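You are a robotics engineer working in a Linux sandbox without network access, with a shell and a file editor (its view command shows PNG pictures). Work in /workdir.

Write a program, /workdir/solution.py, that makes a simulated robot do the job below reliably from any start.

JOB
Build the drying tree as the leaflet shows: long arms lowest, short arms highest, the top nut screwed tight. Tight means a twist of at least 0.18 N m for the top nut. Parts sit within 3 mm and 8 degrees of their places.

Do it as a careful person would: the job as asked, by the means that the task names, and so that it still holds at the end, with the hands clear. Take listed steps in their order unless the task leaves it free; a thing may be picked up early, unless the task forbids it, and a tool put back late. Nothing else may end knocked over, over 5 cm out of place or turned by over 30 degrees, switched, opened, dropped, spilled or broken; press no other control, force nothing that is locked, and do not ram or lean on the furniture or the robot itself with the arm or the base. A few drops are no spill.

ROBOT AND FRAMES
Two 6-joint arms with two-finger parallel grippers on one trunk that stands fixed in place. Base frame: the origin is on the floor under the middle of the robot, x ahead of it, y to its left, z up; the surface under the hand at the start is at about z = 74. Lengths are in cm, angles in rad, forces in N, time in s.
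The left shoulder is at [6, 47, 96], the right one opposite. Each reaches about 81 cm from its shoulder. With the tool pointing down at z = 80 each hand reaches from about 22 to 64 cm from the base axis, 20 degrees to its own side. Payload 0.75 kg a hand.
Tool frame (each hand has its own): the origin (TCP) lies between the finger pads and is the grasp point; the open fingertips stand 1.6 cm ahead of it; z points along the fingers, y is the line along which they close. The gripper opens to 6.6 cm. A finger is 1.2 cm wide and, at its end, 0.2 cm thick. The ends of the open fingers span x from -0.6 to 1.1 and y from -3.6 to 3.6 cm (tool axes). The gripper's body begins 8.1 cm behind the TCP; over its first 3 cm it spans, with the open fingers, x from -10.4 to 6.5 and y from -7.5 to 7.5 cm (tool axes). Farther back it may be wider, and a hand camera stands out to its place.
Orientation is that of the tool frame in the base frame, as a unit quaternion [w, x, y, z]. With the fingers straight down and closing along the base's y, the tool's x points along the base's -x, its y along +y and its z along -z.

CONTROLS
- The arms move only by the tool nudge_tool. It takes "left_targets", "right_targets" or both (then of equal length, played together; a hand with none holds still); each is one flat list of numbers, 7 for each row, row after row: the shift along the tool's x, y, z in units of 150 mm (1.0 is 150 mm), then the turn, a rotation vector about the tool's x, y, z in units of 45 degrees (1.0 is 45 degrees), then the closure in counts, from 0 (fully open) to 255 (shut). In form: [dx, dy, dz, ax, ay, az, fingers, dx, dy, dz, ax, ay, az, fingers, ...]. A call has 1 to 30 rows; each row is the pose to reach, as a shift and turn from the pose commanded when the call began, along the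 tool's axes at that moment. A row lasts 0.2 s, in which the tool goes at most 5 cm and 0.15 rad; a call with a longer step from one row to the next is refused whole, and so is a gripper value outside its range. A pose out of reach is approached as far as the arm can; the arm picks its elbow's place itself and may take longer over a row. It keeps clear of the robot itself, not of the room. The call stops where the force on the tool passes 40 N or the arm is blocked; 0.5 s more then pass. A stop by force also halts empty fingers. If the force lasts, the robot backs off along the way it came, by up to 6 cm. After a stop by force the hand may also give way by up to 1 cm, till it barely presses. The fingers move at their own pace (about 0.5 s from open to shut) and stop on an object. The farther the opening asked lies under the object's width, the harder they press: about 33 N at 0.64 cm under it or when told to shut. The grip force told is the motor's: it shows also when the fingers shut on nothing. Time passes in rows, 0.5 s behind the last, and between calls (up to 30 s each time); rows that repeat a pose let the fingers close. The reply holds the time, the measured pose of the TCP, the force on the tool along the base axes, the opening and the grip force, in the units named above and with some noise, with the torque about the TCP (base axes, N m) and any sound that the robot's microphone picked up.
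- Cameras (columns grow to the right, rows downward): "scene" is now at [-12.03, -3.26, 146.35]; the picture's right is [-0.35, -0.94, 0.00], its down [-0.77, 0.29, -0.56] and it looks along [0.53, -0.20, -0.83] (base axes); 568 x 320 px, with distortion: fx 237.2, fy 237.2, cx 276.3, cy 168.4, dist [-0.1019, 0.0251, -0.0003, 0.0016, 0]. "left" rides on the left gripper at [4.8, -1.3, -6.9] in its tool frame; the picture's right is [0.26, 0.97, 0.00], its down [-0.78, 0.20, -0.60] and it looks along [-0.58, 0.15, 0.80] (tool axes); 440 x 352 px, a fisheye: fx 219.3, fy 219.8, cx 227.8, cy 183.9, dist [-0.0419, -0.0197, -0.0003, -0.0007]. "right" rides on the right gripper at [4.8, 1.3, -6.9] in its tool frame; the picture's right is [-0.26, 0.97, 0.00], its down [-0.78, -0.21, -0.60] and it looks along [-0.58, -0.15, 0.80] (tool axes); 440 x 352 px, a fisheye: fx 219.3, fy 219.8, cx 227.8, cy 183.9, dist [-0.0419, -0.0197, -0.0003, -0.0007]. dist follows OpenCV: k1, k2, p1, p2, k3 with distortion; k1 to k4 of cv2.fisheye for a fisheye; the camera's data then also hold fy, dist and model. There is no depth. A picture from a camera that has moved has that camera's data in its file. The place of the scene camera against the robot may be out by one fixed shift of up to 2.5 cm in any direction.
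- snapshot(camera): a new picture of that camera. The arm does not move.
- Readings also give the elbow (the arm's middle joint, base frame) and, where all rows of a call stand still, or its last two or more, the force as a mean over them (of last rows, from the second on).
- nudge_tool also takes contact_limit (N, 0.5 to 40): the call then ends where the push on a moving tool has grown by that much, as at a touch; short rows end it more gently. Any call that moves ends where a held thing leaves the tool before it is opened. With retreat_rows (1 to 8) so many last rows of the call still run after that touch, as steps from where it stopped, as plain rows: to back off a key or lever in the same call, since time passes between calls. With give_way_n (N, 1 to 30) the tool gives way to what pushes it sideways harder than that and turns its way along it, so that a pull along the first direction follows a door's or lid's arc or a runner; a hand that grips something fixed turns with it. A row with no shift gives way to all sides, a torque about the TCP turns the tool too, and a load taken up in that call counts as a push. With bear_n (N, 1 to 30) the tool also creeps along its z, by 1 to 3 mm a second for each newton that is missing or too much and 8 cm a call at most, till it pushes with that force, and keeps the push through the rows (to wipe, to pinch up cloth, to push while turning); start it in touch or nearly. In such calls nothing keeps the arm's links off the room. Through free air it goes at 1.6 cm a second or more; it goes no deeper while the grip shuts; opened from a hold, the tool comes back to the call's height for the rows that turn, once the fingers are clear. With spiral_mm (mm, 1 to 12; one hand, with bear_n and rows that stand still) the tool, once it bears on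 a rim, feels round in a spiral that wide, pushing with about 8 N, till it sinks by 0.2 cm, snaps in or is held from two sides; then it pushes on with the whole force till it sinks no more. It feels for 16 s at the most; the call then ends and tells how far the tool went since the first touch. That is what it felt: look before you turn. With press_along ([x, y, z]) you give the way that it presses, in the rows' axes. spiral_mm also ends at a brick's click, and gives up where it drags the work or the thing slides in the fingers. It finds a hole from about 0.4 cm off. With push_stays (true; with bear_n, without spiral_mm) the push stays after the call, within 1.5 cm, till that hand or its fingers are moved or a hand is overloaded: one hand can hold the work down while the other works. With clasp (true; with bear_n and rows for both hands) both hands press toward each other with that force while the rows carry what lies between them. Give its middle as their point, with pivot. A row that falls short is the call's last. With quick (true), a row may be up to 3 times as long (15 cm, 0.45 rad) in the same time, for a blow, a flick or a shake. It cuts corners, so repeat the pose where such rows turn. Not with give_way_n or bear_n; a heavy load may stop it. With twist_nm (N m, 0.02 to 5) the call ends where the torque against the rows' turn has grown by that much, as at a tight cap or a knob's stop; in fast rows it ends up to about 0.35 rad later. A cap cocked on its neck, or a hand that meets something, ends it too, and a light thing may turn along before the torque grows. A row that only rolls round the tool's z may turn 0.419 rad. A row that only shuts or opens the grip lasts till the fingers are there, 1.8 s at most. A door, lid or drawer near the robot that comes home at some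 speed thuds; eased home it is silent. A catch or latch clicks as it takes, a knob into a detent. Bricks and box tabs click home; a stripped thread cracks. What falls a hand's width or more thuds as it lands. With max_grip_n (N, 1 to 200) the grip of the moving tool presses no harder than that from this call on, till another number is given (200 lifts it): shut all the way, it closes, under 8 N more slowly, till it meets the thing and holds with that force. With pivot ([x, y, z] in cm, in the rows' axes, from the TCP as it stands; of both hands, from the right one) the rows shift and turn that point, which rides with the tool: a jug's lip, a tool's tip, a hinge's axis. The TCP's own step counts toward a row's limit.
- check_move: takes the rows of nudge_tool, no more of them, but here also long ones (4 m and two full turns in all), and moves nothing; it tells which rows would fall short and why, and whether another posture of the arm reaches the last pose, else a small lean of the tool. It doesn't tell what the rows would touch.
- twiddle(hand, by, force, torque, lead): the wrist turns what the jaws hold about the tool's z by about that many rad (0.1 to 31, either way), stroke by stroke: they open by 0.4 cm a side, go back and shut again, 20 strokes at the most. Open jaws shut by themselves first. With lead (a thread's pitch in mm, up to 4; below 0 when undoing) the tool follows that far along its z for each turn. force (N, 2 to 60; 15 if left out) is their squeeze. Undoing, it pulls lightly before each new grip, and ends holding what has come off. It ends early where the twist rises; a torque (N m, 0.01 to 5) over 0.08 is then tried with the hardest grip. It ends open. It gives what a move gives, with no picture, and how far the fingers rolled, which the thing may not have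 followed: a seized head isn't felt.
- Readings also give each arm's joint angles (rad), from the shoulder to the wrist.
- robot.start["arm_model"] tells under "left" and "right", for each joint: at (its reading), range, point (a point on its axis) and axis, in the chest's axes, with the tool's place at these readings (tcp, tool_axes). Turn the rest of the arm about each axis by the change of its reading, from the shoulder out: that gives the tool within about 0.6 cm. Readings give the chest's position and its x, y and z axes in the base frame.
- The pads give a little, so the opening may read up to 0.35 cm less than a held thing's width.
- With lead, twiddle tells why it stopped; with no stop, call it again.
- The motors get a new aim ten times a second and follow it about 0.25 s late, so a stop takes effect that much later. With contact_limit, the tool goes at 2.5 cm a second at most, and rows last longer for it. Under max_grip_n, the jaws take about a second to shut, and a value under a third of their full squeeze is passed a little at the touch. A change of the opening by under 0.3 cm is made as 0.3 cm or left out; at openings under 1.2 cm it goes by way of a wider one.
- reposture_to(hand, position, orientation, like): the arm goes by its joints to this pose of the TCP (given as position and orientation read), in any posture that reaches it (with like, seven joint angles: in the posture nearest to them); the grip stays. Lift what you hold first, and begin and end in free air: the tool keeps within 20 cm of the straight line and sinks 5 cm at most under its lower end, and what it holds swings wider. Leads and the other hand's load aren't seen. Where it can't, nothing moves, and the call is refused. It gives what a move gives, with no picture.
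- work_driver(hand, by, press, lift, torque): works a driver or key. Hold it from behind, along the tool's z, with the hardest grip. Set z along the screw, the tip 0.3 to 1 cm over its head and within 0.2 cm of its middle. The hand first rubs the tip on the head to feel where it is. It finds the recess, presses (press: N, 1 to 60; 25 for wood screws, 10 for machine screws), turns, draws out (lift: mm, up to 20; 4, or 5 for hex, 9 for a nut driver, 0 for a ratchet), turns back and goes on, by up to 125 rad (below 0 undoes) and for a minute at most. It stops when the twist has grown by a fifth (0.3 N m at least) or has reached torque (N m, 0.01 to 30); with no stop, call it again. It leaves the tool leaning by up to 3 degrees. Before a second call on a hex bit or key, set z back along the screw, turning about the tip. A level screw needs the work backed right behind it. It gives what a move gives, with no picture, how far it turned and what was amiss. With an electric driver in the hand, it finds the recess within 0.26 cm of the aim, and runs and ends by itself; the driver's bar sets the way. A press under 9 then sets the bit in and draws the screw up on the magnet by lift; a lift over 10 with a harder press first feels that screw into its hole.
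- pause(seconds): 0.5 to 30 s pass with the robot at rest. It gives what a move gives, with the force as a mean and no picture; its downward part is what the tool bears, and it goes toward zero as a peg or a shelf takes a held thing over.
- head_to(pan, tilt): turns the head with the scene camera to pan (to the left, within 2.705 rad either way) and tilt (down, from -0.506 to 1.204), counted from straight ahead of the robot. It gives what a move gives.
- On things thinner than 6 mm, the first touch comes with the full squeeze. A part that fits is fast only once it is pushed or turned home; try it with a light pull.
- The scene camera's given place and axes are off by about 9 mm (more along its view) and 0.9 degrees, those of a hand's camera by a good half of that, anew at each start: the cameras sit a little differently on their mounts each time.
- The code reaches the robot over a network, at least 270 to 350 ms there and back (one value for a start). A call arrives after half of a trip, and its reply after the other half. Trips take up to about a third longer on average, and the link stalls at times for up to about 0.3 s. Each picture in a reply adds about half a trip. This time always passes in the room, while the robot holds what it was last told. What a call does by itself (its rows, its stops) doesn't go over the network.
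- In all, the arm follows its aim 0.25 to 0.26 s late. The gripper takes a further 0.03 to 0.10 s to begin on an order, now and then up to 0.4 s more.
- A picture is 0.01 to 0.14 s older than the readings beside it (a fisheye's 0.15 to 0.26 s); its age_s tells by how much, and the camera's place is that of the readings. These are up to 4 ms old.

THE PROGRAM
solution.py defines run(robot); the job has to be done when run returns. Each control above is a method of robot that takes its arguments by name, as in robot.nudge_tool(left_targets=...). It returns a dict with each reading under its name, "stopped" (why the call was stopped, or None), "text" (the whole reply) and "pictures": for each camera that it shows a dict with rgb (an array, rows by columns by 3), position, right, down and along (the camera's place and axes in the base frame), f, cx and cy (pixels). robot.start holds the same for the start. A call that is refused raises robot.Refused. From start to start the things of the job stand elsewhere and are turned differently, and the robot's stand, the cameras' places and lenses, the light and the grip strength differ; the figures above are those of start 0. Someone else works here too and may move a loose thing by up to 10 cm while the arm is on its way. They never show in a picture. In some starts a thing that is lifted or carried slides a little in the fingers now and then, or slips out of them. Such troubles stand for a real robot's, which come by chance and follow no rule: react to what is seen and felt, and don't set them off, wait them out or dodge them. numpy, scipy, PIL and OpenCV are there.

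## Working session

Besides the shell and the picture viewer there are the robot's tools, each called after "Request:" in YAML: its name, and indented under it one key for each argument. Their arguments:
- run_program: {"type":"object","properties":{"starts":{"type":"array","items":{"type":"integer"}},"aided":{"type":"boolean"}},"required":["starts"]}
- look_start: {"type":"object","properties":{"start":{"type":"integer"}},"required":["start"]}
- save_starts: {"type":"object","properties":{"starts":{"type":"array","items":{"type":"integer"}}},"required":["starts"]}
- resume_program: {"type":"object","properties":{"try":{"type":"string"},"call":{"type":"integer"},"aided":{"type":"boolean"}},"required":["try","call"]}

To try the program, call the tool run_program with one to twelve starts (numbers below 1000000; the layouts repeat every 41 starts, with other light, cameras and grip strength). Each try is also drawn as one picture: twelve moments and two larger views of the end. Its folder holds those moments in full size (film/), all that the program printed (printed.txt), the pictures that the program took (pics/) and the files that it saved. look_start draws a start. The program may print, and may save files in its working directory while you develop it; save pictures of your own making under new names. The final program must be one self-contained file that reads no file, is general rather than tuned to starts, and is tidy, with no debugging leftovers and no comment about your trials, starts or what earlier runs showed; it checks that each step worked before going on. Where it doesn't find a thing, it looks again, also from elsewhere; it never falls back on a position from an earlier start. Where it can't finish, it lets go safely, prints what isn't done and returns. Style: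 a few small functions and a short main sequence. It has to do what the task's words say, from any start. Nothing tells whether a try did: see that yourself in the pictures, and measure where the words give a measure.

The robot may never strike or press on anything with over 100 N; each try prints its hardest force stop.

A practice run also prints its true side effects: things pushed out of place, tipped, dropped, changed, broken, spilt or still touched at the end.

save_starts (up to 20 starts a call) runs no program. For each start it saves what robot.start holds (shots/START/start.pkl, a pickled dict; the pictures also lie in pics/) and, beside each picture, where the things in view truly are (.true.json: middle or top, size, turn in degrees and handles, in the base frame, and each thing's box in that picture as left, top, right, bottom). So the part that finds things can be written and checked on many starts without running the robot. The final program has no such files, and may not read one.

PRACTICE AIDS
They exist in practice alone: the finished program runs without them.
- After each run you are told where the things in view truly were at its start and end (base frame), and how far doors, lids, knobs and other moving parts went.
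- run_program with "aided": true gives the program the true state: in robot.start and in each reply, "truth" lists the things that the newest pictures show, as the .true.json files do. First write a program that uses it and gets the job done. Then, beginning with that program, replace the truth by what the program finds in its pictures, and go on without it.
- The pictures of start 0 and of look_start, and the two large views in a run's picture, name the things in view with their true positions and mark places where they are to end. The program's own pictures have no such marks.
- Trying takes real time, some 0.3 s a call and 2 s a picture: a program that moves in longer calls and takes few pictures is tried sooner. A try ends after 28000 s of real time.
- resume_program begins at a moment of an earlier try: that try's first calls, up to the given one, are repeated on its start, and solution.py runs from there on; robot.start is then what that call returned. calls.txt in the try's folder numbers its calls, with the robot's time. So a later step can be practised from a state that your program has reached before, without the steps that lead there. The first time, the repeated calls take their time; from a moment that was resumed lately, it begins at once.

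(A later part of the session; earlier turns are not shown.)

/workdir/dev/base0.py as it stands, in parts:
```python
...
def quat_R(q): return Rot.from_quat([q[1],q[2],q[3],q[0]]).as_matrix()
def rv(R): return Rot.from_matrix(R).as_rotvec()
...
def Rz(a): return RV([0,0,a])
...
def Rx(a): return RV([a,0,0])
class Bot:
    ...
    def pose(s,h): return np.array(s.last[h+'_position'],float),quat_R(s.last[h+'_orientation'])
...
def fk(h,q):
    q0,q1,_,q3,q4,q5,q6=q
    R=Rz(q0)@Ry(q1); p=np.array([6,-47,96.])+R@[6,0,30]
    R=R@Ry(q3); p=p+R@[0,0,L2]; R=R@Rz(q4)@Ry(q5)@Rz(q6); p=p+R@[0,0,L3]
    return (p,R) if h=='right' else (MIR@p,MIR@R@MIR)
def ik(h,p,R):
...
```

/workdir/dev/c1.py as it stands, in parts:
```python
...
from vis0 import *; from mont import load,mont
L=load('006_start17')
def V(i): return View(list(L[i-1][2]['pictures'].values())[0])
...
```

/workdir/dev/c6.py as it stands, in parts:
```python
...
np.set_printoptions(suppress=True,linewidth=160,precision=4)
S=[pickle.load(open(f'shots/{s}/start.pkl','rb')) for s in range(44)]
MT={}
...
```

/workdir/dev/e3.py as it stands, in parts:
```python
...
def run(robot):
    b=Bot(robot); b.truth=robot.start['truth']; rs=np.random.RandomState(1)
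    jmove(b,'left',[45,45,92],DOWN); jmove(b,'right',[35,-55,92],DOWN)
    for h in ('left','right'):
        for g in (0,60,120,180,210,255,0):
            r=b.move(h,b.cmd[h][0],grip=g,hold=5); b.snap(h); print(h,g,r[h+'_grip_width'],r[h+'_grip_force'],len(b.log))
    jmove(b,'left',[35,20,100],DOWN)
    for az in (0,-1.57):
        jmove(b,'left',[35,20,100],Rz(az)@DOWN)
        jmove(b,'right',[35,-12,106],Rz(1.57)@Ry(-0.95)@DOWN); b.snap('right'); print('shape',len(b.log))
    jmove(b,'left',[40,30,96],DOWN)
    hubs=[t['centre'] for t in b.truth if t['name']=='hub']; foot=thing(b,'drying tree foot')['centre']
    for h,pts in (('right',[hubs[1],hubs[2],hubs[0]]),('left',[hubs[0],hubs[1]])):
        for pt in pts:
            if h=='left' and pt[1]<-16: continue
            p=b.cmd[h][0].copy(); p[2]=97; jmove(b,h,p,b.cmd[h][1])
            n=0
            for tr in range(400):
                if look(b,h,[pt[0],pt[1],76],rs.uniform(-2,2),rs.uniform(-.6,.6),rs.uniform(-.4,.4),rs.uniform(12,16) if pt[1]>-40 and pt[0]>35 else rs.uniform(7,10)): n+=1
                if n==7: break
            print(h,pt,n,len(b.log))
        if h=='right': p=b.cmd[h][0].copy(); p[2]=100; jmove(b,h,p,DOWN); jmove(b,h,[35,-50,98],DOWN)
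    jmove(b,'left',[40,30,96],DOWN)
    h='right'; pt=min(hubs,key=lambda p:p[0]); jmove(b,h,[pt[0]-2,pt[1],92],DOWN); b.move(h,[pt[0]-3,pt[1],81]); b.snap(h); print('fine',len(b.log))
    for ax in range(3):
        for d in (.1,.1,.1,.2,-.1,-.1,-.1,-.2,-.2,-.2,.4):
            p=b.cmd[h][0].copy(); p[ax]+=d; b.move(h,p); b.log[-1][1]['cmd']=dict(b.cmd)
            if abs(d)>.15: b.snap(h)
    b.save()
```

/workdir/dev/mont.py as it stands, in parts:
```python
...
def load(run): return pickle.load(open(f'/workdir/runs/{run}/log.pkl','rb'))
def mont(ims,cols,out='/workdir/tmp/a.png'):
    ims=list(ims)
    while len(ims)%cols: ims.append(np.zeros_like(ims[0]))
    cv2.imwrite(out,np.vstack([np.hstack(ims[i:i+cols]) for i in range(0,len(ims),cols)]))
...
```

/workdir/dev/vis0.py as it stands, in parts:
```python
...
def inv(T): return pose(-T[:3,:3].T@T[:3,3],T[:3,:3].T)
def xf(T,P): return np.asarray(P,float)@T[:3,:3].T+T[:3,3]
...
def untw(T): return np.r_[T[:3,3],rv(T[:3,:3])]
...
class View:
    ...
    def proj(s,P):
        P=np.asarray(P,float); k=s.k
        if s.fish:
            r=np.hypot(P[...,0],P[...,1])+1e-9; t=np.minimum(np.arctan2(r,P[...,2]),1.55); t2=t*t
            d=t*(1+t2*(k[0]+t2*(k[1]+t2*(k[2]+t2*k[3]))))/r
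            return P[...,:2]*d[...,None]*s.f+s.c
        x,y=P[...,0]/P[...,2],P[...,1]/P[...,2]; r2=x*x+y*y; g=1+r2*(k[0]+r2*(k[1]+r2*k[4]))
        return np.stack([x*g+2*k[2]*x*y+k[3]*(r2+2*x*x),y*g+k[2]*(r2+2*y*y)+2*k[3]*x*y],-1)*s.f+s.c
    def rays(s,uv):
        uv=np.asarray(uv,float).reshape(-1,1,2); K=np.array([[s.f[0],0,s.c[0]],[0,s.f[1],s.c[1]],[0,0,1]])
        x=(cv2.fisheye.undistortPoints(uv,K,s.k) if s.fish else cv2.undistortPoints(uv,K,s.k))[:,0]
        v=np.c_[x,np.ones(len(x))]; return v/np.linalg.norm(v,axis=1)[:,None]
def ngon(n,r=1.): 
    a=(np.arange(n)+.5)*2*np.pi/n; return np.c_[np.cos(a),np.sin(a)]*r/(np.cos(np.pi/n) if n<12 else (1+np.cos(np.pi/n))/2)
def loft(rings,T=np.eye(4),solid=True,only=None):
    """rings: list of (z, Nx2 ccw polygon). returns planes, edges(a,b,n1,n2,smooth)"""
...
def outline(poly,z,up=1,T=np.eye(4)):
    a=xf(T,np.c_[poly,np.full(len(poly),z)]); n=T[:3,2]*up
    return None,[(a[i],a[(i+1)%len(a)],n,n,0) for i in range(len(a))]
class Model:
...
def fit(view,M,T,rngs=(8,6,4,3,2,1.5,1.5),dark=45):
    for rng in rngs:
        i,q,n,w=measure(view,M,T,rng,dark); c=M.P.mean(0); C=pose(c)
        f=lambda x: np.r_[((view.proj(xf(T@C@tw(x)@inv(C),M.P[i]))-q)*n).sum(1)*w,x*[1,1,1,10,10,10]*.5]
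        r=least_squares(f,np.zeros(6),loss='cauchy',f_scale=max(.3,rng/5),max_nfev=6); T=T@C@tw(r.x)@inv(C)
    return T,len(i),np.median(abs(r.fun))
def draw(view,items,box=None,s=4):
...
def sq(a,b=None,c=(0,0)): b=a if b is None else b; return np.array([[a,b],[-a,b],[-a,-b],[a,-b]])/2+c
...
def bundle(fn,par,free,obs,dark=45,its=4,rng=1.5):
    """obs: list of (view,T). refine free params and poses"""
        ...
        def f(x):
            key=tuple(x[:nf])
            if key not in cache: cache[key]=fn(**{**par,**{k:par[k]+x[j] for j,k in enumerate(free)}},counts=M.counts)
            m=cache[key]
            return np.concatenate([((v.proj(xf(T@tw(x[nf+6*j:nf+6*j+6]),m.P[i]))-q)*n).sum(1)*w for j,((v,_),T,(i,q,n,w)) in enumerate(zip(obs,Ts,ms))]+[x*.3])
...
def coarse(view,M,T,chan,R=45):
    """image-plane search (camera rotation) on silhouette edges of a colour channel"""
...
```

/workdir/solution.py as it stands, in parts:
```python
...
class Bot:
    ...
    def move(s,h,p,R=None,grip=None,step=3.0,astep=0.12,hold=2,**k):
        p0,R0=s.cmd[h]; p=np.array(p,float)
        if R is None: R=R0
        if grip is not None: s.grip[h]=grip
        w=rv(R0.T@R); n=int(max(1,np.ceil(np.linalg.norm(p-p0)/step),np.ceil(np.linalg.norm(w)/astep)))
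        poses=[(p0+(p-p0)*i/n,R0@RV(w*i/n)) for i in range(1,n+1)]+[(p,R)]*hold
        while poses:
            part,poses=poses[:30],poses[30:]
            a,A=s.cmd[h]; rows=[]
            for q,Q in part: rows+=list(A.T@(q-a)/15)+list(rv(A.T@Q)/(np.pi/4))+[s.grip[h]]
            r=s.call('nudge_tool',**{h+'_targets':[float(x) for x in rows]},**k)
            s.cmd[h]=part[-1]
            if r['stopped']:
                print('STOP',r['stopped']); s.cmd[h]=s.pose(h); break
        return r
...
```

Request:
run_program:
  starts: [7]

```text
start 7: the program ran to its end; ended at 591 s after 197 calls; force stops 0; side effects: none; picture: runs/008_start7/film.png
truly, at the start (base frame, cm): drying tree foot middle [37.4, 4.5, 76.9], turned 1.0 degrees; drip dish middle [51.3, 25.5, 74.8], turned -91.0 degrees; post middle [47.0, -12.5, 80.1], turned -102.0 degrees; hub middle [42.1, -51.4, 75.0], turned 169.0 degrees; long arm middle [32.8, 21.1, 76.5], turned 0.0 degrees; long arm middle [31.8, -8.1, 74.6], turned -6.0 degrees; long arm middle [32.8, 24.7, 76.5], turned 0.0 degrees; long arm middle [32.4, -24.2, 76.5], turned -6.0 degrees; post middle [53.8, -22.0, 80.1], turned -76.0 degrees; hub middle [57.7, -36.6, 75.0], turned 5.0 degrees; medium arm middle [31.3, 28.3, 76.5], turned 0.0 degrees; medium arm middle [30.5, -27.6, 76.5], turned -6.0 degrees; medium arm middle [31.2, 31.9, 76.5], turned 0.0 degrees; medium arm middle [30.1, -31.2, 76.5], turned -6.0 degrees; threaded top post middle [47.5, -20.5, 79.5], turned -130.0 degrees; hub middle [44.6, -40.3, 75.0], turned 62.0 degrees
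truly, at the end (base frame, cm): drying tree foot middle [37.4, 4.5, 76.9], turned 1.0 degrees; drip dish middle [51.3, 25.5, 74.8], turned -91.0 degrees; post middle [47.0, -12.5, 80.1], turned -102.0 degrees; hub middle [42.1, -51.4, 75.0], turned 169.0 degrees; long arm middle [32.8, 21.1, 76.5], turned 0.0 degrees; long arm middle [31.8, -8.1, 74.6], turned -6.0 degrees; long arm middle [32.8, 24.7, 76.5], turned 0.0 degrees; long arm middle [32.4, -24.2, 76.5], turned -6.0 degrees; post middle [53.8, -22.0, 80.1], turned -76.0 degrees; hub middle [57.7, -36.6, 75.0], turned 5.0 degrees; medium arm middle [31.3, 28.3, 76.5], turned 0.0 degrees; medium arm middle [30.5, -27.6, 76.5], turned -6.0 degrees; medium arm middle [31.2, 31.9, 76.5], turned 0.0 degrees; medium arm middle [30.1, -31.2, 76.5], turned -6.0 degrees; threaded top post middle [47.5, -20.5, 79.5], turned -130.0 degrees; hub middle [44.6, -40.3, 75.0], turned 62.0 degrees
2.2]
 dither 2.5 14 1 sd mm [0.2 0.5 0.9] joint mean [ 1.2 -0.5  3.3 -2.3 -1.   0.5] sd [1.  2.7 2.9 2.6 3.6 1.2]
 dither 1.5 8 2 sd mm [0.7 1.  0.8] joint mean [-0.3  1.2  2.5 -0.7 -1.3 -2.5] sd [1.2 1.6 2.3 0.9 3.9 2.1]
 dither 2 12 2 sd mm [0.5 1.3 0.2] joint mean [ 0.5  1.2  4.2 -2.3 -0.6 -1.7] sd [2.1 3.2 4.6 2.5 2.3 2.4]
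 descend plain [ 0.5  0.5 -2. ] [ 0.6  0.5 -5.1] [ 0.7  0.9 -7. ]
 descend ff [-0.4  0.7 -6.2] [ -0.3   0.4 -10.9] [ -0.3   0.3 -16.3]
 descend d1 [ 0.4  1.5 -2.3] [-0.5  0.5 -6.9] [ 1.   2.3 -9.5]
 descend d1.5 [ 0.1  2.8 -0.6] [-0.5  0.7 -7.7] [ -0.3   1.  -10.7]
 descend d2 [ 0.7  1.2 -3.8] [ 0.2  1.1 -7.4] [ -0.3   1.8 -13. ]
right [30, -50, 92]
 band [ 7.6  5.9 10.8  2.1  0.6  1.4] [5.3 6.  5.4 3.3 5.1 1.7] mid [ -3.3   0.4  12.7  22.9  -7.  -16.1]
 dither 1.5 10 1 sd mm [1.5 0.3 0.9] joint mean [ -5.4   4.    6.7  24.4  -6.9 -21.5] sd [1.8 1.4 3.2 0.9 1.9 2. ]
 dither 2.5 14 1 sd mm [0.9 0.5 0.6] joint mean [ -5.8   2.9   8.3  21.6  -7.  -17.2] sd [2.1 1.7 1.  1.7 2.4 2.6]
 dither 1.5 8 2 sd mm [0.9 0.7 0.6] joint mean [ -5.5   2.9   7.8  22.6  -7.2 -17.9] sd [1.5 2.2 1.9 2.3 1.8 4. ]
 dither 2 12 2 sd mm [0.3 0.7 0.4] joint mean [ -6.5  -0.3   7.9  23.6  -4.3 -19.6] sd [2.3 1.9 0.4 1.3 1.6 2.9]
 descend plain [ 2.7  0.7 -2.5] [ 3.8  0.5 -6.7] [  3.7   0.4 -12.4]
 descend ff [ 1.3 -0.1 -6.1] [  1.5  -0.2 -10.7] [  1.3  -0.2 -15.6]
 descend d1 [ 2.  -1.  -2.4] [ 1.7 -0.8 -7. ] [ -0.5  -1.  -13.3]
 descend d1.5 [ 0.8  0.2 -3. ] [ 1.7  0.1 -7.9] [  1.8  -0.2 -13.7]
 descend d2 [ 0.5  0.6 -5.5] [  2.3   0.6 -10.7] [  1.8   0.7 -15.4]
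left [30, 6, 95]
 band [ 5.7  9.8  8.4 -1.  -2.6  6. ] [ 6.1  8.8  7.9 -0.2 -0.5  7.2] mid [ 0.9  7.9 -0.2 -8.8  2.3  0.1]
 dither 1.5 10 1 sd mm [1.2 1.1 2.6] joint mean [ -0.4  12.1  -2.8 -10.3   3.3   4.3] sd [2.8 4.4 2.9 0.7 3.2 0.9]
 dither 2.5 14 1 sd mm [0.4 0.8 1. ] joint mean [  2.3   8.6  -3.2 -11.2   4.8   5.2] sd [0.7 2.6 3.3 1.9 3.3 1.6]
 dither 1.5 8 2 sd mm [0.7 0.3 0.9] joint mean [  0.5   7.3  -0.4 -13.1   3.2   4.3] sd [0.7 2.1 1.2 1.9 3.6 2.3]
 dither 2 12 2 sd mm [1.2 0.6 1.1] joint mean [  0.7   7.8  -2.  -13.2   0.5   1.2] sd [2.6 2.2 0.8 1.6 2.6 1.6]
 descend plain [-0.3 -0.7 -0.9] [-0.2 -1.2 -3.6] [-0.2 -0.9 -6.6]
 descend ff [-0.1 -0.2 -3.2] [-0.7  0.2 -8.3] [ -0.3  -0.3 -12.5]
 descend d1 [-1.2  2.  -6.3] [-1.1  0.1 -7.7] [ -1.3   0.  -11.3]
 descend d1.5 [-2.9  2.  -6.3] [-1.2 -0.4 -9.8] [ -0.9  -0.4 -12.5]
 descend d2 [ 0.  -0.7 -6.5] [ -0.6   0.2 -10.9] [ -0.8   1.1 -15.2]
```

```bash
cd /workdir
cat > dev/c7.py <<'E'
import sys; sys.path.insert(0,'/workdir/dev')
exec(open('/workdir/dev/base0.py').read())
from vis0 import *; from mont import load,mont
np.set_printoptions(suppress=True,linewidth=160,precision=3)
L=load('007_start3'); J=[0,1,3,4,5,6]; A=[];B=[]
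for i in range(119,len(L)):
    if L[i][0]=='nudge_tool':
        r=L[i][2]; q=ik('right',r['right_position'],quat_R(r['right_orientation']))[0]; qc=ik('right',*L[i][1]['cmd']['right'])[0]
        p,R=fk('right',q); Jm=np.array([np.r_[(fk('right',q+1e-5*np.eye(7)[j])[0]-p)/100,rv(fk('right',q+1e-5*np.eye(7)[j])[1]@R.T)]/1e-5 for j in J])
        A.append((qc-q)[J]); B.append(-Jm@np.r_[r['right_mean force'],r['right_torque']])
A=np.array(A);B=np.array(B)
for j in range(6): c=np.polyfit(A[:,j],B[:,j],1); print(j,c,np.corrcoef(A[:,j],B[:,j])[0,1],A[:,j].std(),B[:,j].std())
for run in ('007_start3','007_start44'):
  L=load(run)
  for h in ('left','right'):
    M=np.array([untw(inv(pose(L[i-1][2][h+'_position'],quat_R(L[i-1][2][h+'_orientation'])))@View(L[i][2]['pictures'][h]).T) for i in range(len(L)) if L[i][0]=='snapshot' and L[i][1]['camera']==h])
    print(run,h,M.mean(0),M.std(0))
L=load('008_start7'); import itertools
for h,sl in (('right',slice(3,60)),('right',slice(68,125)),('left',slice(135,190))):
    T=[]
    for n,k,r in L[sl]:
        q=ik(h,r[h+'_position'],quat_R(r[h+'_orientation']))[0]; p,R=fk(h,q); Jm=np.array([np.r_[(fk(h,q+1e-5*np.eye(7)[j])[0]-p)/100,rv(fk(h,q+1e-5*np.eye(7)[j])[1]@R.T)]/1e-5 for j in J])
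        T.append(-Jm@np.r_[r.get(h+'_mean force',r[h+'_force']),r[h+'_torque']])
    print(h,np.percentile(T,5,axis=0),np.percentile(T,95,axis=0))
E
python3 dev/c7.py
```

```text
0 [28.274  0.039] 0.6705969812662411 0.002678413828151636 0.1129274843779391
1 [60.848 -0.11 ] 0.6346433272328738 0.006668498392186597 0.6393567450116613
2 [172.625  -0.719] 0.9234460116366999 0.005325751327613617 0.9955753845540454
3 [-11.186   0.055] -0.1457350904869293 0.0009695533351204085 0.07442185576246174
4 [-77.691  -0.246] -0.30279437951700766 0.0019190152747195343 0.4923806785651404
5 [7.225 0.043] 0.642692671094019 0.003601283759996749 0.04048611526295517
007_start3 left [ 4.829 -1.257 -7.026 -0.544 -0.418  1.264] [0.019 0.015 0.014 0.001 0.001 0.001]
007_start3 right [ 4.795  1.31  -6.788 -0.448 -0.582  1.759] [0.015 0.017 0.016 0.001 0.001 0.001]
007_start44 left [ 4.826 -1.25  -7.013 -0.542 -0.417  1.264] [0.013 0.018 0.013 0.001 0.001 0.001]
007_start44 right [ 4.793  1.312 -6.792 -0.447 -0.58   1.76 ] [0.015 0.017 0.017 0.002 0.002 0.001]
right [-0.326 -1.413 -2.225 -0.167 -1.334 -0.061] [0.392 0.977 2.114 0.229 1.434 0.079]
right [-0.216 -0.796 -1.852 -0.275 -0.884 -0.08 ] [0.26  0.517 1.57  0.281 0.899 0.081]
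left [-0.219 -1.46  -2.294 -0.077 -1.493 -0.071] [0.325 1.006 2.146 0.168 1.546 0.11 ]
```

```bash
cd /workdir
cat > dev/c8.py <<'E'
import sys,json; sys.path.insert(0,'/workdir/dev')
from vis0 import *; from mont import load,mont
np.set_printoptions(suppress=True,linewidth=160,precision=1)
K={}
for s in range(41):
    seen={}
    for c in ['scene','left','right']:
        for t in json.load(open(f'shots/{s}/pics/000_{c}.true.json'))['things']: seen[(t['name'],tuple(t['centre']))]=t
    for t in seen.values():
        K.setdefault(t['name']+(' lying' if t['tilt']>45 else ''),[]).append(t['centre'])
        if t['tilt'] not in (0,90) or (t['tilt']==90 and t['centre'][2]>74.65): print(s,t['name'],t['centre'],t['tilt'],t['foot_top_z'])
for k,v in K.items(): print(k,len(v),np.min(v,0),np.max(v,0))
for s in (1,5,6,8,12,13,17,19):
    v=View(pickle.load(open(f'shots/{s}/start.pkl','rb'))['pictures']['scene']); col=v.img[:,290].max(1); r=319
    while col[r]<95: r-=1
    d=v.T[:3,:3]@v.rays([[290,r+.5]])[0]; print(s,v.T[:3,3],[(z,round((v.T[:3,3]+d*(z-v.T[2,3])/d[2])[0],1)) for z in (80,83,86)])
L=load('006_start17')
for i,uv in ((41,[(75,20),(200,8)]),(33,[(205,11)])):
    v=View(list(L[i-1][2]['pictures'].values())[0]); print(v.T[:3,3],v.rays(uv)@v.T[:3,:3].T*10)
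L=load('007_start3'); v=View(L[33][2]['pictures']['right'])
a,z=np.meshgrid(np.arange(-15,40,.1),np.arange(110,65,-.1)); P=np.stack([a,a*0+47,z],-1); m=v.proj(xf(inv(v.T),P)).astype(np.float32)
im=cv2.remap(v.rgb[...,::-1],m[...,0],m[...,1],cv2.INTER_CUBIC); im=(255*(im/255.)**.6).astype(np.uint8)
for k in range(-15,40,5): x=int((k+15)*10); cv2.line(im,(x,0),(x,999),(255,150,0)); cv2.putText(im,str(k),(x+2,12),0,.4,(0,0,200))
for k in range(110,65,-5): y=int((110-k)*10); cv2.line(im,(0,y),(999,y),(255,150,0)); cv2.putText(im,str(k),(2,y-2),0,.4,(0,0,200))
cv2.imwrite('tmp/a.png',im)
E
python3 dev/c8.py
```

```text
2 long arm [28.6, 5.0, 74.8] 90 [74.0, 75.6]
3 long arm [23.2, 5.2, 75.5] 88 [73.9, 77.2]
37 long arm [40.9, -28.9, 75.1] 6 [72.2, 78.0]
40 long arm [31.4, 12.3, 75.1] 89 [74.0, 76.1]
drying tree foot 41 [ 33.4 -16.   76.9] [53.9 11.9 76.9]
drip dish 41 [48.7  1.9 74.8] [66.  44.4 74.8]
post 82 [ 42.4 -38.1  80.1] [68.3 -3.8 80.1]
hub 123 [ 25.6 -61.9  75. ] [75.2  8.3 75. ]
long arm 124 [ 28.2 -44.8  75.1] [42.  35.6 76.5]
long arm lying 40 [ 23.2 -59.   74.6] [59.7 26.9 75.5]
medium arm lying 43 [ 26.5 -57.7  74.6] [58.1 63.9 74.6]
medium arm 121 [ 27.4 -52.1  76.5] [43.1 42.8 76.5]
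threaded top post 41 [ 43.7 -51.7  79.5] [ 72.9 -13.8  79.5]
1 [-10.4  -0.2 147.5] [(80, np.float64(16.7)), (83, np.float64(15.5)), (86, np.float64(14.3))]
5 [-11.8  -0.  146. ] [(80, np.float64(-8.1)), (83, np.float64(-8.3)), (86, np.float64(-8.4))]
6 [-12.1  -0.6 145.7] [(80, np.float64(18.3)), (83, np.float64(16.9)), (86, np.float64(15.5))]
8 [-10.    0.1 148. ] [(80, np.float64(19.4)), (83, np.float64(18.1)), (86, np.float64(16.8))]
12 [-10.    0.5 148.1] [(80, np.float64(20.1)), (83, np.float64(18.8)), (86, np.float64(17.5))]
13 [-11.1  -1.6 146.9] [(80, np.float64(17.0)), (83, np.float64(15.7)), (86, np.float64(14.5))]
17 [-11.    0.9 146.9] [(80, np.float64(20.1)), (83, np.float64(18.7)), (86, np.float64(17.3))]
19 [-10.1  -0.7 147.9] [(80, np.float64(19.9)), (83, np.float64(18.6)), (86, np.float64(17.3))]
[19.6 -8.8 87.8] [[-4.1 -5.6 -7.2]
 [-2.1 -1.  -9.7]]
[ 23.9 -16.2  88.1] [[-1.9 -0.7 -9.8]]
```

View /workdir/tmp/a.png

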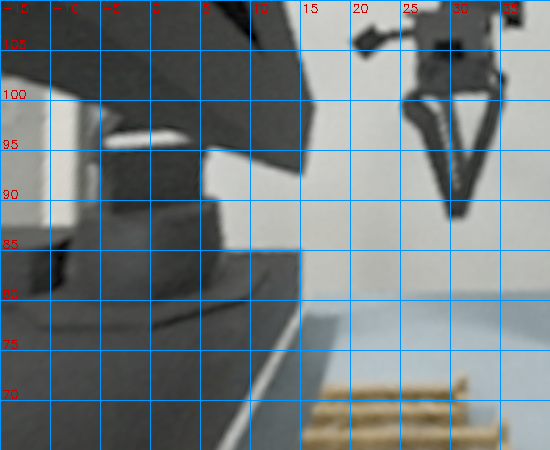

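```bash
cd /workdir
cat > dev/c9.py <<'E'
import sys; sys.path.insert(0,'/workdir/dev')
exec(open('/workdir/dev/base0.py').read())
from vis0 import *; from mont import load,mont
L=load('006_start17')
def V(i): return View(list(L[i-1][2]['pictures'].values())[0])
def toppost(r=1.3,H=7.5,S=9.5,top=10.9,p=1.2,t=.35,counts=None):
    return Model([loft([(0,ngon(32,r)),(H,ngon(32,r))]),loft([(H,sq(p)),(S,sq(p))]),loft([(S,ngon(16,t)),(top,ngon(16,t))])],counts)
def circ(r,z,n=48): return outline(ngon(n,r),z)
def dish(R=7.1,H=1.7,Ri=6.5,r=1.9,ri=1.4,h=1.7,B=.3,R0=7.0,counts=None):
    a=loft([(0,ngon(48,R0)),(H,ngon(48,R))]); b=loft([(B,ngon(32,r)),(h,ngon(32,r))])
    return Model([(None,a[1]),(loft([(0,ngon(48,R0)),(B,ngon(48,R0))])[0],[]),b,circ(Ri,H),circ(ri,h,32)],counts)
def nut(r=1.1,h=2.0,R=1.7,H=3.2,top=3.7,rt=1.25,counts=None):
    return Model([loft([(0,ngon(24,r)),(h,ngon(24,r))]),loft([(h,ngon(32,R)),(H,ngon(32,R)),(top,ngon(32,rt))])],counts)
ims=[]
wood=lambda f:f[...,0]-f[...,2]; green=lambda f:f[...,1]-(f[...,0]+f[...,2])/2
def go(fn,par,free,items,chan,dark=45,R=45,s=3):
    obs=[]
    for i,W in items:
        v=V(i); best=None
        for w in W:
            T=coarse(v,fn(**par),inv(v.T)@w,chan(v.img),R); T,n,e=fit(v,fn(**par),T,dark=dark)
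            if best is None or e<best[0]: best=(e,T)
        obs.append((v,best[1]))
    par,Ts,e=bundle(fn,par,free,obs,dark=dark,its=7); print(fn.__name__,{k:round(float(x),3) for k,x in par.items()},round(e,3))
    for (v,_),T in zip(obs,Ts):
        M=fn(**par); uv=v.proj(xf(T,M.P)); h=int(max(np.ptp(uv,axis=0))/2+8); c=np.clip((uv.min(0)+uv.max(0))/2,h,[440-h,352-h]).astype(int)
        ims.append(cv2.resize(draw(v,[(M,T)],[c[0]-h,c[1]-h,c[0]+h,c[1]+h],s=int(np.ceil(200/h))),(400,400),interpolation=cv2.INTER_AREA))
def aw(c,yaw,L,rolls): return [pose(c,Rz(np.radians(yaw))@Rx(r))@pose([-(L/2-.6),0,-.05]) for r in rolls]
P=dict(L=15.6,w=1.2,h=1.2,p=.9,pl=1.9,px=.6,ch=.2,cl=.3,tl=.8,th=.8,tw_=1.2)
go(arm,P,['w','h','p','pl','px','ch','cl','tl','th','tw_'],[(39,aw([32.7,-.8,74.6],69,15.6,(1.57,-1.57)))],wood)
go(post,dict(r=1.3,H=8.,top=12.3,p=1.2,ch=.05,cl=.1),['H','r','p'],[(i,[pose([52.9,-14.3,74],Rz(np.radians(-112)))]) for i in (22,24)],lambda f:f[...,0]-.5*f[...,2],R=35)
go(toppost,dict(r=1.3,H=7.5,S=9.5,top=10.9,p=1.2,t=.35),['H','S','r','p','t'],[(i,[pose([66.2,-14.3,74],Rz(np.radians(-117)))]) for i in (27,29)],lambda f:f[...,0]-.5*f[...,2],R=25)
go(dish,dict(R=7.1,H=1.7,Ri=6.5,r=1.9,ri=1.4,h=1.7,B=.3,R0=7.),['H','Ri','r','ri','h','B','R0'],[(i,[pose([55.8,30.4,74])]) for i in (46,48)],green)
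go(nut,dict(r=1.1,h=2.,R=1.7,H=3.2,top=3.7,rt=1.25),['r','h','H','top','rt'],[(i,[pose([51.7,-43.8,74])]) for i in (14,16,18)],green,R=55)
mont(ims,5)
E
python3 dev/c9.py
```

```text
arm {'L': 15.6, 'w': 0.928, 'h': 1.176, 'p': 0.003, 'pl': 1.488, 'px': 0.043, 'ch': 0.051, 'cl': 0.098, 'tl': 0.801, 'th': 0.8, 'tw_': 0.746} 0.124
post {'r': 1.254, 'H': 8.1, 'top': 12.3, 'p': 1.157, 'ch': 0.05, 'cl': 0.1} 0.209
toppost {'r': 1.302, 'H': 7.536, 'S': 9.507, 'top': 10.9, 'p': 1.166, 't': 0.383} 0.161
dish {'R': 7.1, 'H': 1.692, 'Ri': 6.376, 'r': 1.805, 'ri': 1.367, 'h': 1.971, 'B': 0.657, 'R0': 7.1} 0.13
nut {'r': 1.17, 'h': 1.944, 'R': 1.7, 'H': 3.146, 'top': 3.663, 'rt': 1.206} 0.096
```

View /workdir/tmp/a.png

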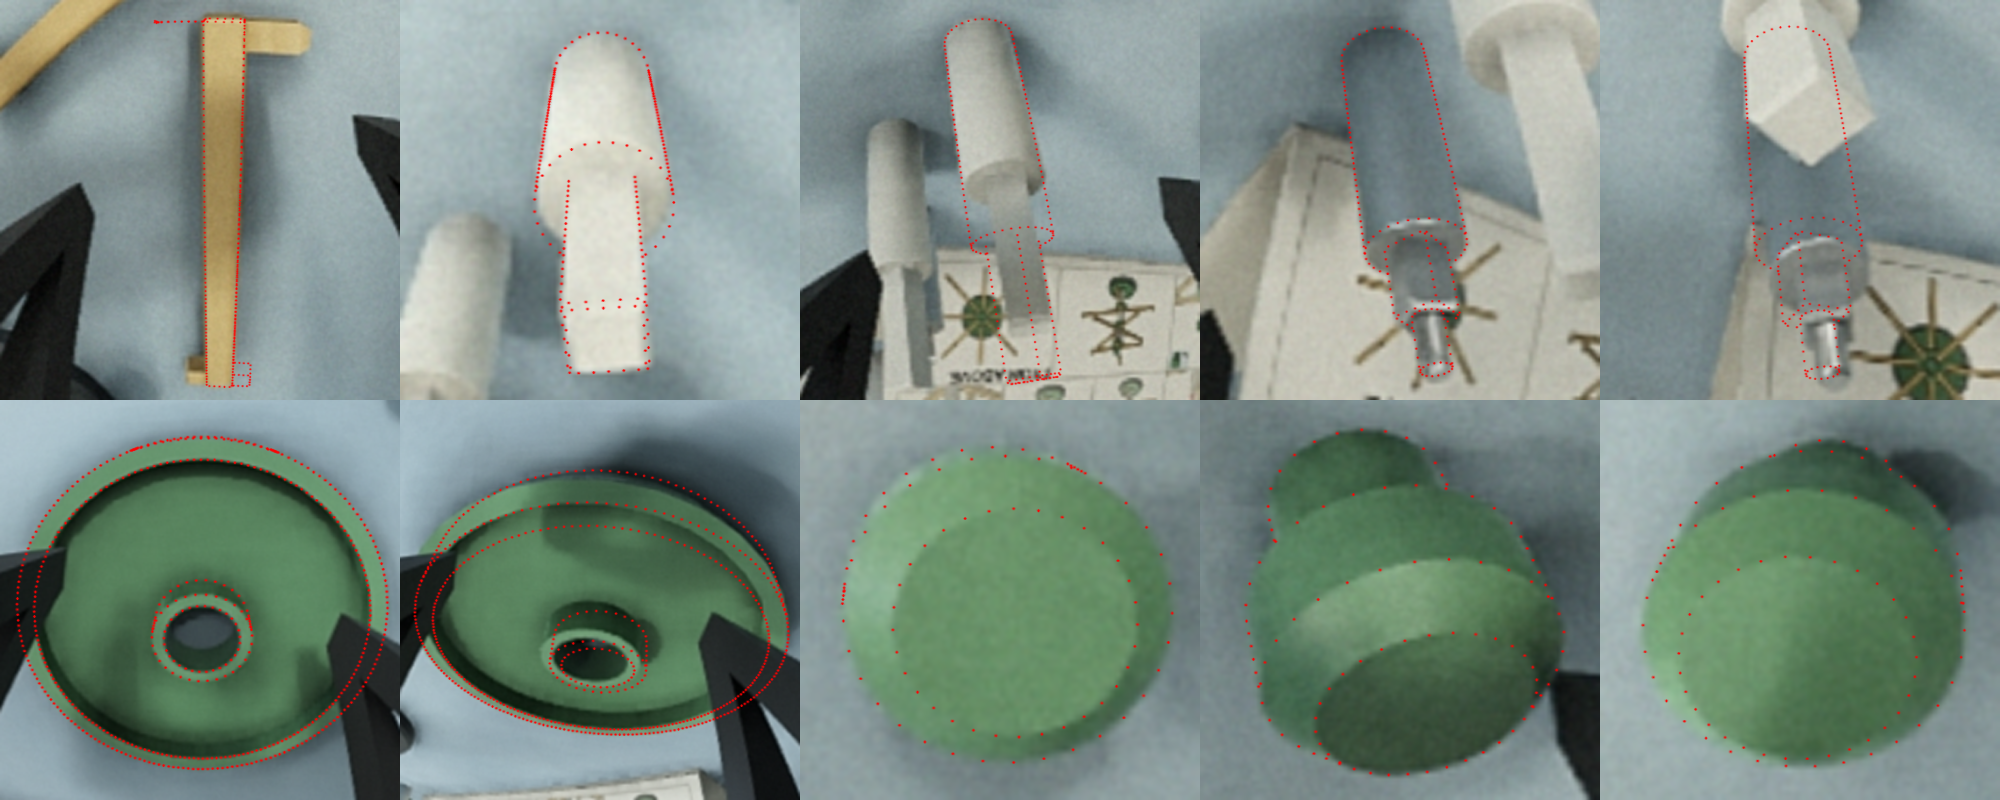

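```bash
cd /workdir; mkdir -p src
cat > src/p1_geometry.py <<'E'
"""Builds the drying tree: foot, dish, three storeys (post, hub, four arms) and the top nut.

Lengths are in cm and angles in rad. A pose is a 4x4 matrix in the base frame. Every part is found
by fitting its edges in the hand cameras' pictures; every move is checked against all known parts.
"""
import itertools
from functools import cached_property

import cv2
import numpy as np
from scipy import ndimage
from scipy.optimize import least_squares
from scipy.spatial.distance import cdist

TABLE = 74.0


class Trouble(Exception):
    """A step did not work."""


# ------------------------------------------------------------------ poses and the arms' geometry

def pose(place=(0, 0, 0), turn=(0, 0, 0)):
    """The pose with this place and this rotation (a vector or a matrix)."""
    T = np.eye(4)
    T[:3, 3] = place
    T[:3, :3] = turn if np.ndim(turn) == 2 else cv2.Rodrigues(np.array(turn, float))[0]
    return T


def spin(axis, angle):
    """A turn about the x (0), y (1) or z (2) axis."""
    T, i, j = np.eye(4), (axis + 1) % 3, (axis + 2) % 3
    T[i, i] = T[j, j] = np.cos(angle)
    T[j, i] = np.sin(angle)
    T[i, j] = -T[j, i]
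    return T


def inverse(T):
    return pose(-T[:3, :3].T @ T[:3, 3], T[:3, :3].T)


def carry(T, points):
    return np.asarray(points, float) @ T[:3, :3].T + T[:3, 3]


def screw(T):
    """A pose as six numbers: its place and its rotation vector."""
    return np.r_[T[:3, 3], cv2.Rodrigues(T[:3, :3].copy())[0].ravel()]


def unscrew(x):
    return pose(x[:3], x[3:6])


def gap(A, B):
    """The shift and the turn, along the base axes, that lead from pose A to pose B."""
    return screw(pose(B[:3, 3] - A[:3, 3], B[:3, :3] @ A[:3, :3].T))


def raised(T, height):
    return pose((0, 0, height)) @ T


def length(v):
    return np.linalg.norm(v, axis=-1)


def unit(v):
    return v / (length(v)[..., None] + 1e-12)


DOWN = spin(1, np.pi)
MIRROR = {"right": np.eye(4), "left": np.diag([1.0, -1, 1, 1])}
SHOULDER, UPPER_ARM, FOREARM, HAND = pose((6, -47, 96)), pose((6, 0, 30)), pose((0, 0, 30)), pose((0, 0, 20))
JOINT_LOW = np.array([-1.6, -1.2, 0.53, -2.7, 0.3, -2.95])
JOINT_HIGH = np.array([2.2, 1.17, 2.9, 2.7, 2.1, 2.95])


def links(side, q):
    """The poses of the elbow, the wrist and the tool at the joint angles q."""
    elbow = SHOULDER @ spin(2, q[0]) @ spin(1, q[1]) @ UPPER_ARM
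    wrist = elbow @ spin(1, q[2]) @ FOREARM
    tool = wrist @ spin(2, q[3]) @ spin(1, q[4]) @ spin(2, q[5]) @ HAND
    return [MIRROR[side] @ T @ MIRROR[side] for T in (elbow, wrist, tool)]


def tool_at(side, q):
    return links(side, q)[2]


def joints_for(side, T):
    """The joint angles for a tool pose; the arm is left stretched where the pose is too far."""
    T = MIRROR[side] @ T @ MIRROR[side]
    wrist = T[:3, 3] - HAND[2, 3] * T[:3, 2] - SHOULDER[:3, 3]
    upper, fore, crank = length(UPPER_ARM[:3, 3]), FOREARM[2, 3], np.arctan2(UPPER_ARM[0, 3], UPPER_ARM[2, 3])
    bend = np.arccos(np.clip((wrist @ wrist - upper ** 2 - fore ** 2) / (2 * upper * fore), -1, 1))
    waist = np.arctan2(wrist[1], wrist[0])
    lean = np.arctan2(length(wrist[:2]), wrist[2]) - np.arctan2(fore * np.sin(bend), upper + fore * np.cos(bend))
    M = (spin(2, waist) @ spin(1, lean + bend)).T @ T
    return np.array([waist, lean - crank, bend + crank, np.arctan2(M[1, 2], M[0, 2]),
                     np.arccos(np.clip(M[2, 2], -1, 1)), np.arctan2(M[2, 1], -M[2, 0])])


def joint_room(q):
    """How far the joints are from their nearest limit; below zero the posture is out of reach."""
    return min((q - JOINT_LOW).min(), (JOINT_HIGH - q).min())


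def jacobian(side, q, held=np.eye(4)):
    """How a pose that rides with the tool moves with each joint (6 x 6, base axes)."""
    T = tool_at(side, q) @ held
    return np.array([gap(T, tool_at(side, q + step) @ held) for step in np.eye(6) * 1e-4]).T / 1e-4


def looking(place, heading, pitch=0.0, roll=0.0):
    """A downward tool pose whose camera faces the heading; pitch lifts its gaze."""
    return pose(place) @ spin(2, heading) @ spin(1, -pitch) @ spin(0, roll) @ DOWN
E
cat > src/p4_hand.py <<'E'


# ------------------------------------------------------------------ moving a hand

OPEN = 6.6
FRICTION = np.array([5.5, 8, 8, 3, 2, 6]) * 1e-3  # how far each joint's aim leads it before it slides
STIFFNESS = np.array([43, 265, 227, 10.4, 37.1, 10.4])  # N m per rad


class Hand:
    """One arm with its gripper and camera. Joint angles are true ones: the readings plus an offset."""

    def __init__(self, robot, side):
        self.robot, self.side = robot, side
        self.offset, self.lead = np.zeros(6), np.zeros(6)
        self.closure, self.held, self.hold = 0, None, None
        self.note(robot.start)
        self.stated_mount = inverse(tool_at(side, self.read)) @ camera_pose(robot.start["pictures"][side])
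        self.mount = self.stated_mount

    def note(self, reply):
        w, *v = unit(np.array(reply[self.side + "_orientation"], float))
        turn = unit(np.array(v)) * 2 * np.arctan2(length(v), w)
        self.read = joints_for(self.side, pose(reply[self.side + "_position"], turn))
        self.width = reply[self.side + "_grip_width"]
        self.force = np.array(reply.get(self.side + "_mean force", reply[self.side + "_force"]))
        self.reply = reply

    @property
    def q(self):
        return self.read + self.offset

    @property
    def tool(self):
        return tool_at(self.side, self.q)

    def play(self, aims, pressing=False, **options):
        """Sends joint aims, one a row. Unless it presses, the aim is taken to lead by the friction at most."""
        back = inverse(tool_at(self.side, self.read + self.lead))
        units = np.repeat([15, np.pi / 4], 3)
        rows = [np.r_[screw(back @ tool_at(self.side, aim - self.offset)) / units, self.closure] for aim in aims]
        reply = self.robot.nudge_tool(**{self.side + "_targets": np.ravel(rows).tolist()}, **options)
        self.note(reply)
        self.lead = np.zeros(6) if reply["stopped"] else aims[-1] - self.q
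        if not pressing:
            self.lead = np.clip(self.lead, -FRICTION, FRICTION)
        return not reply["stopped"]

    def follow(self, path, speed=3.5):
        """Runs along a list of postures at so many cm a row, starting and ending gently."""
        path = np.array([self.q + self.lead, *path])
        fine = np.vstack([np.linspace(a, b, 20, endpoint=False) for a, b in zip(path, path[1:])] + [path[-1:]])
        tools = [tool_at(self.side, q) for q in fine]
        steps = np.array([gap(A, B) for A, B in zip(tools, tools[1:])])
        rows = np.r_[0, np.cumsum(np.maximum.reduce([length(steps[:, :3]) / speed, length(steps[:, 3:]) / 0.12,
                                                      abs(np.diff(fine, axis=0)).max(1) / 0.14]) + 1e-9)]
        calls = int(rows[-1] // 20) + 1
        share = rows[-1] / calls
        ease = np.minimum(np.minimum(*np.array([[1], [-1]]) * np.arange(int(share) + 3) + [[1], [int(share) + 3]]), 3)
        for call in range(calls):
            at = share * (call + np.cumsum(ease) / ease.sum()) if share > 1 else [share / 2, share]
            aims = np.array([np.interp(at, rows, joint) for joint in fine.T]).T
            moved = aims[-1] - aims[max(len(aims) - 4, 0)]
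            push = FRICTION * np.tanh(moved / 0.004)
            if not self.play([*(aims + push), aims[-1] + push]):
                raise Trouble(f"the {self.side} hand was stopped: {self.reply['stopped']}")
            self.lead = np.where(abs(moved) > 0.02, push, self.lead)

    def shift(self, change, rows=3, **options):
        """A small move of the joints, with their friction taken up first so that they start together."""
        lead = np.where(abs(change) > 5e-4, FRICTION * np.sign(change), self.lead / 2)
        aims = [self.q + lead + change * k / rows for k in range(1, rows + 1)]
        return self.play(aims + aims[-1:], **options)

    def settle(self, goal, held=np.eye(4), within=(0.05, 0.1, 0.012), tries=8):
        """Brings a pose that rides with the tool to the goal, within so much sideways, in height and in turn."""
        scale = 1 / np.repeat(within, [2, 1, 3])
        for _ in range(tries):
            miss = gap(self.tool @ held, goal) * scale
            if max(length(miss[:2]), abs(miss[2]), length(miss[3:])) < 1:
                return True
            J = jacobian(self.side, self.q, held) * scale[:, None]
            change = np.r_[0, 0, 0, np.linalg.lstsq(J[:, 3:], miss, rcond=None)[0]]  # the wrist moves more finely
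            if length(miss - J @ change) > 0.75:
                change = joints_for(self.side, goal @ inverse(held)) - self.q
            self.shift(change, rows=int(np.clip(abs(change).max() / 0.02, 2, 12)))
        return False

    def jaws(self, width, **options):
        self.closure = float(np.clip(255 * (1 - width / OPEN), 0, 255))
        self.play([self.q + self.lead] * 5, pressing=True, **options)

    def look(self):
        return View(self.robot.snapshot(camera=self.side)["pictures"][self.side], self)
E
cat > dev/logbot.py <<'E'


class LogRobot:
    def __init__(s, r): s.r = r; s.start = r.start; s.Refused = r.Refused; s.log = []
    def __getattr__(s, name):
        def f(**k):
            r = getattr(s.r, name)(**k); s.log.append((name, k, r)); return r
        return f
    def save(s):
        import pickle; pickle.dump(s.log, open('log.pkl', 'wb')); pickle.dump(s.start, open('start.pkl', 'wb'))
E
cat > dev/e5.py <<'E'


def camera_pose(p):
    u,_,v=np.linalg.svd(np.c_[p['right'],p['down'],p['along']]); return pose(p['position'],u@v)
SURVEY=[((30,58,95),0.5,-0.3,0),((50,48,95),0.3,-0.1,0.2),((38,40,97),-1.0,0.3,-0.2),((33,27,94),0.2,-0.35,0.1),((54,27,94),-0.2,-0.15,-0.25),
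        ((45,30,96),1.3,0.1,0),((44,12,95),-0.7,0.25,0.15),((28,5,94),-1.1,-0.1,-0.2),((30,16,100),0.0,0.3,0.3)]
def run(robot):
    robot=LogRobot(robot); hands=[Hand(robot,s) for s in ('left','right')]
    def go(h,p,az,pi,ro):
        T=looking(p,az,pi,ro); T=T if h.side=='left' else MIRROR['left']@T@MIRROR['left']
        q=joints_for(h.side,T); assert joint_room(q)>0,(p,q); h.follow([q])
    for h in hands: go(h,(22,68,98),0.9,0,0)
    robot.head_to(pan=0.,tilt=0.9); robot.snapshot(camera='scene')
    for h in hands:
        for s in SURVEY: go(h,*s); robot.snapshot(camera=h.side)
        go(h,(28,55,98),0.5,0,0)
    robot.save()
E
cat src/p1_geometry.py src/p4_hand.py dev/logbot.py dev/e5.py > solution.py
python3 - <<'E'
exec(open('/workdir/solution.py').read())
np.set_printoptions(suppress=True,precision=2)
for s in SURVEY+[((22,68,98),0.9,0,0)]:
    T=looking(*s); q=joints_for('left',T); print(q,round(joint_room(q),2),abs(tool_at('left',q)-T).max()<1e-6)
import pickle
z=[[pickle.load(open(f'/workdir/shots/{s}/start.pkl','rb'))[h+'_position'] for h in('left','right')] for s in range(44)]
print(np.min(z,0),np.max(z,0))
E
```

```text
[-0.44 -0.04  2.02  0.02  1.46  0.05] 0.64 True
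[ 0.05  0.42  1.36 -0.15  1.52  0.36] 0.58 True
[-0.   -0.06  1.99  0.38  1.24 -1.16] 0.86 True
[0.54 0.21 1.75 0.16 1.51 0.69] 0.59 True
[0.29 0.71 0.91 0.26 1.64 0.12] 0.38 True
[ 0.46  0.27  1.55 -0.1   1.34  1.78] 0.76 True
[ 0.81  0.42  1.37 -0.2   1.12  0.2 ] 0.75 True
[ 1.01  0.52  1.24  0.19  1.5  -0.11] 0.6 True
[ 1.11  0.2   1.57 -0.39  1.53  1.2 ] 0.57 True
[-0.92 -0.27  2.13  0.    1.28 -0.02] 0.68 True
[[ 26.3    5.79  96.95]
 [ 26.08 -70.5   97.63]] [[ 47.23  36.52 107.69]
 [ 40.32  -1.32 107.62]]
```

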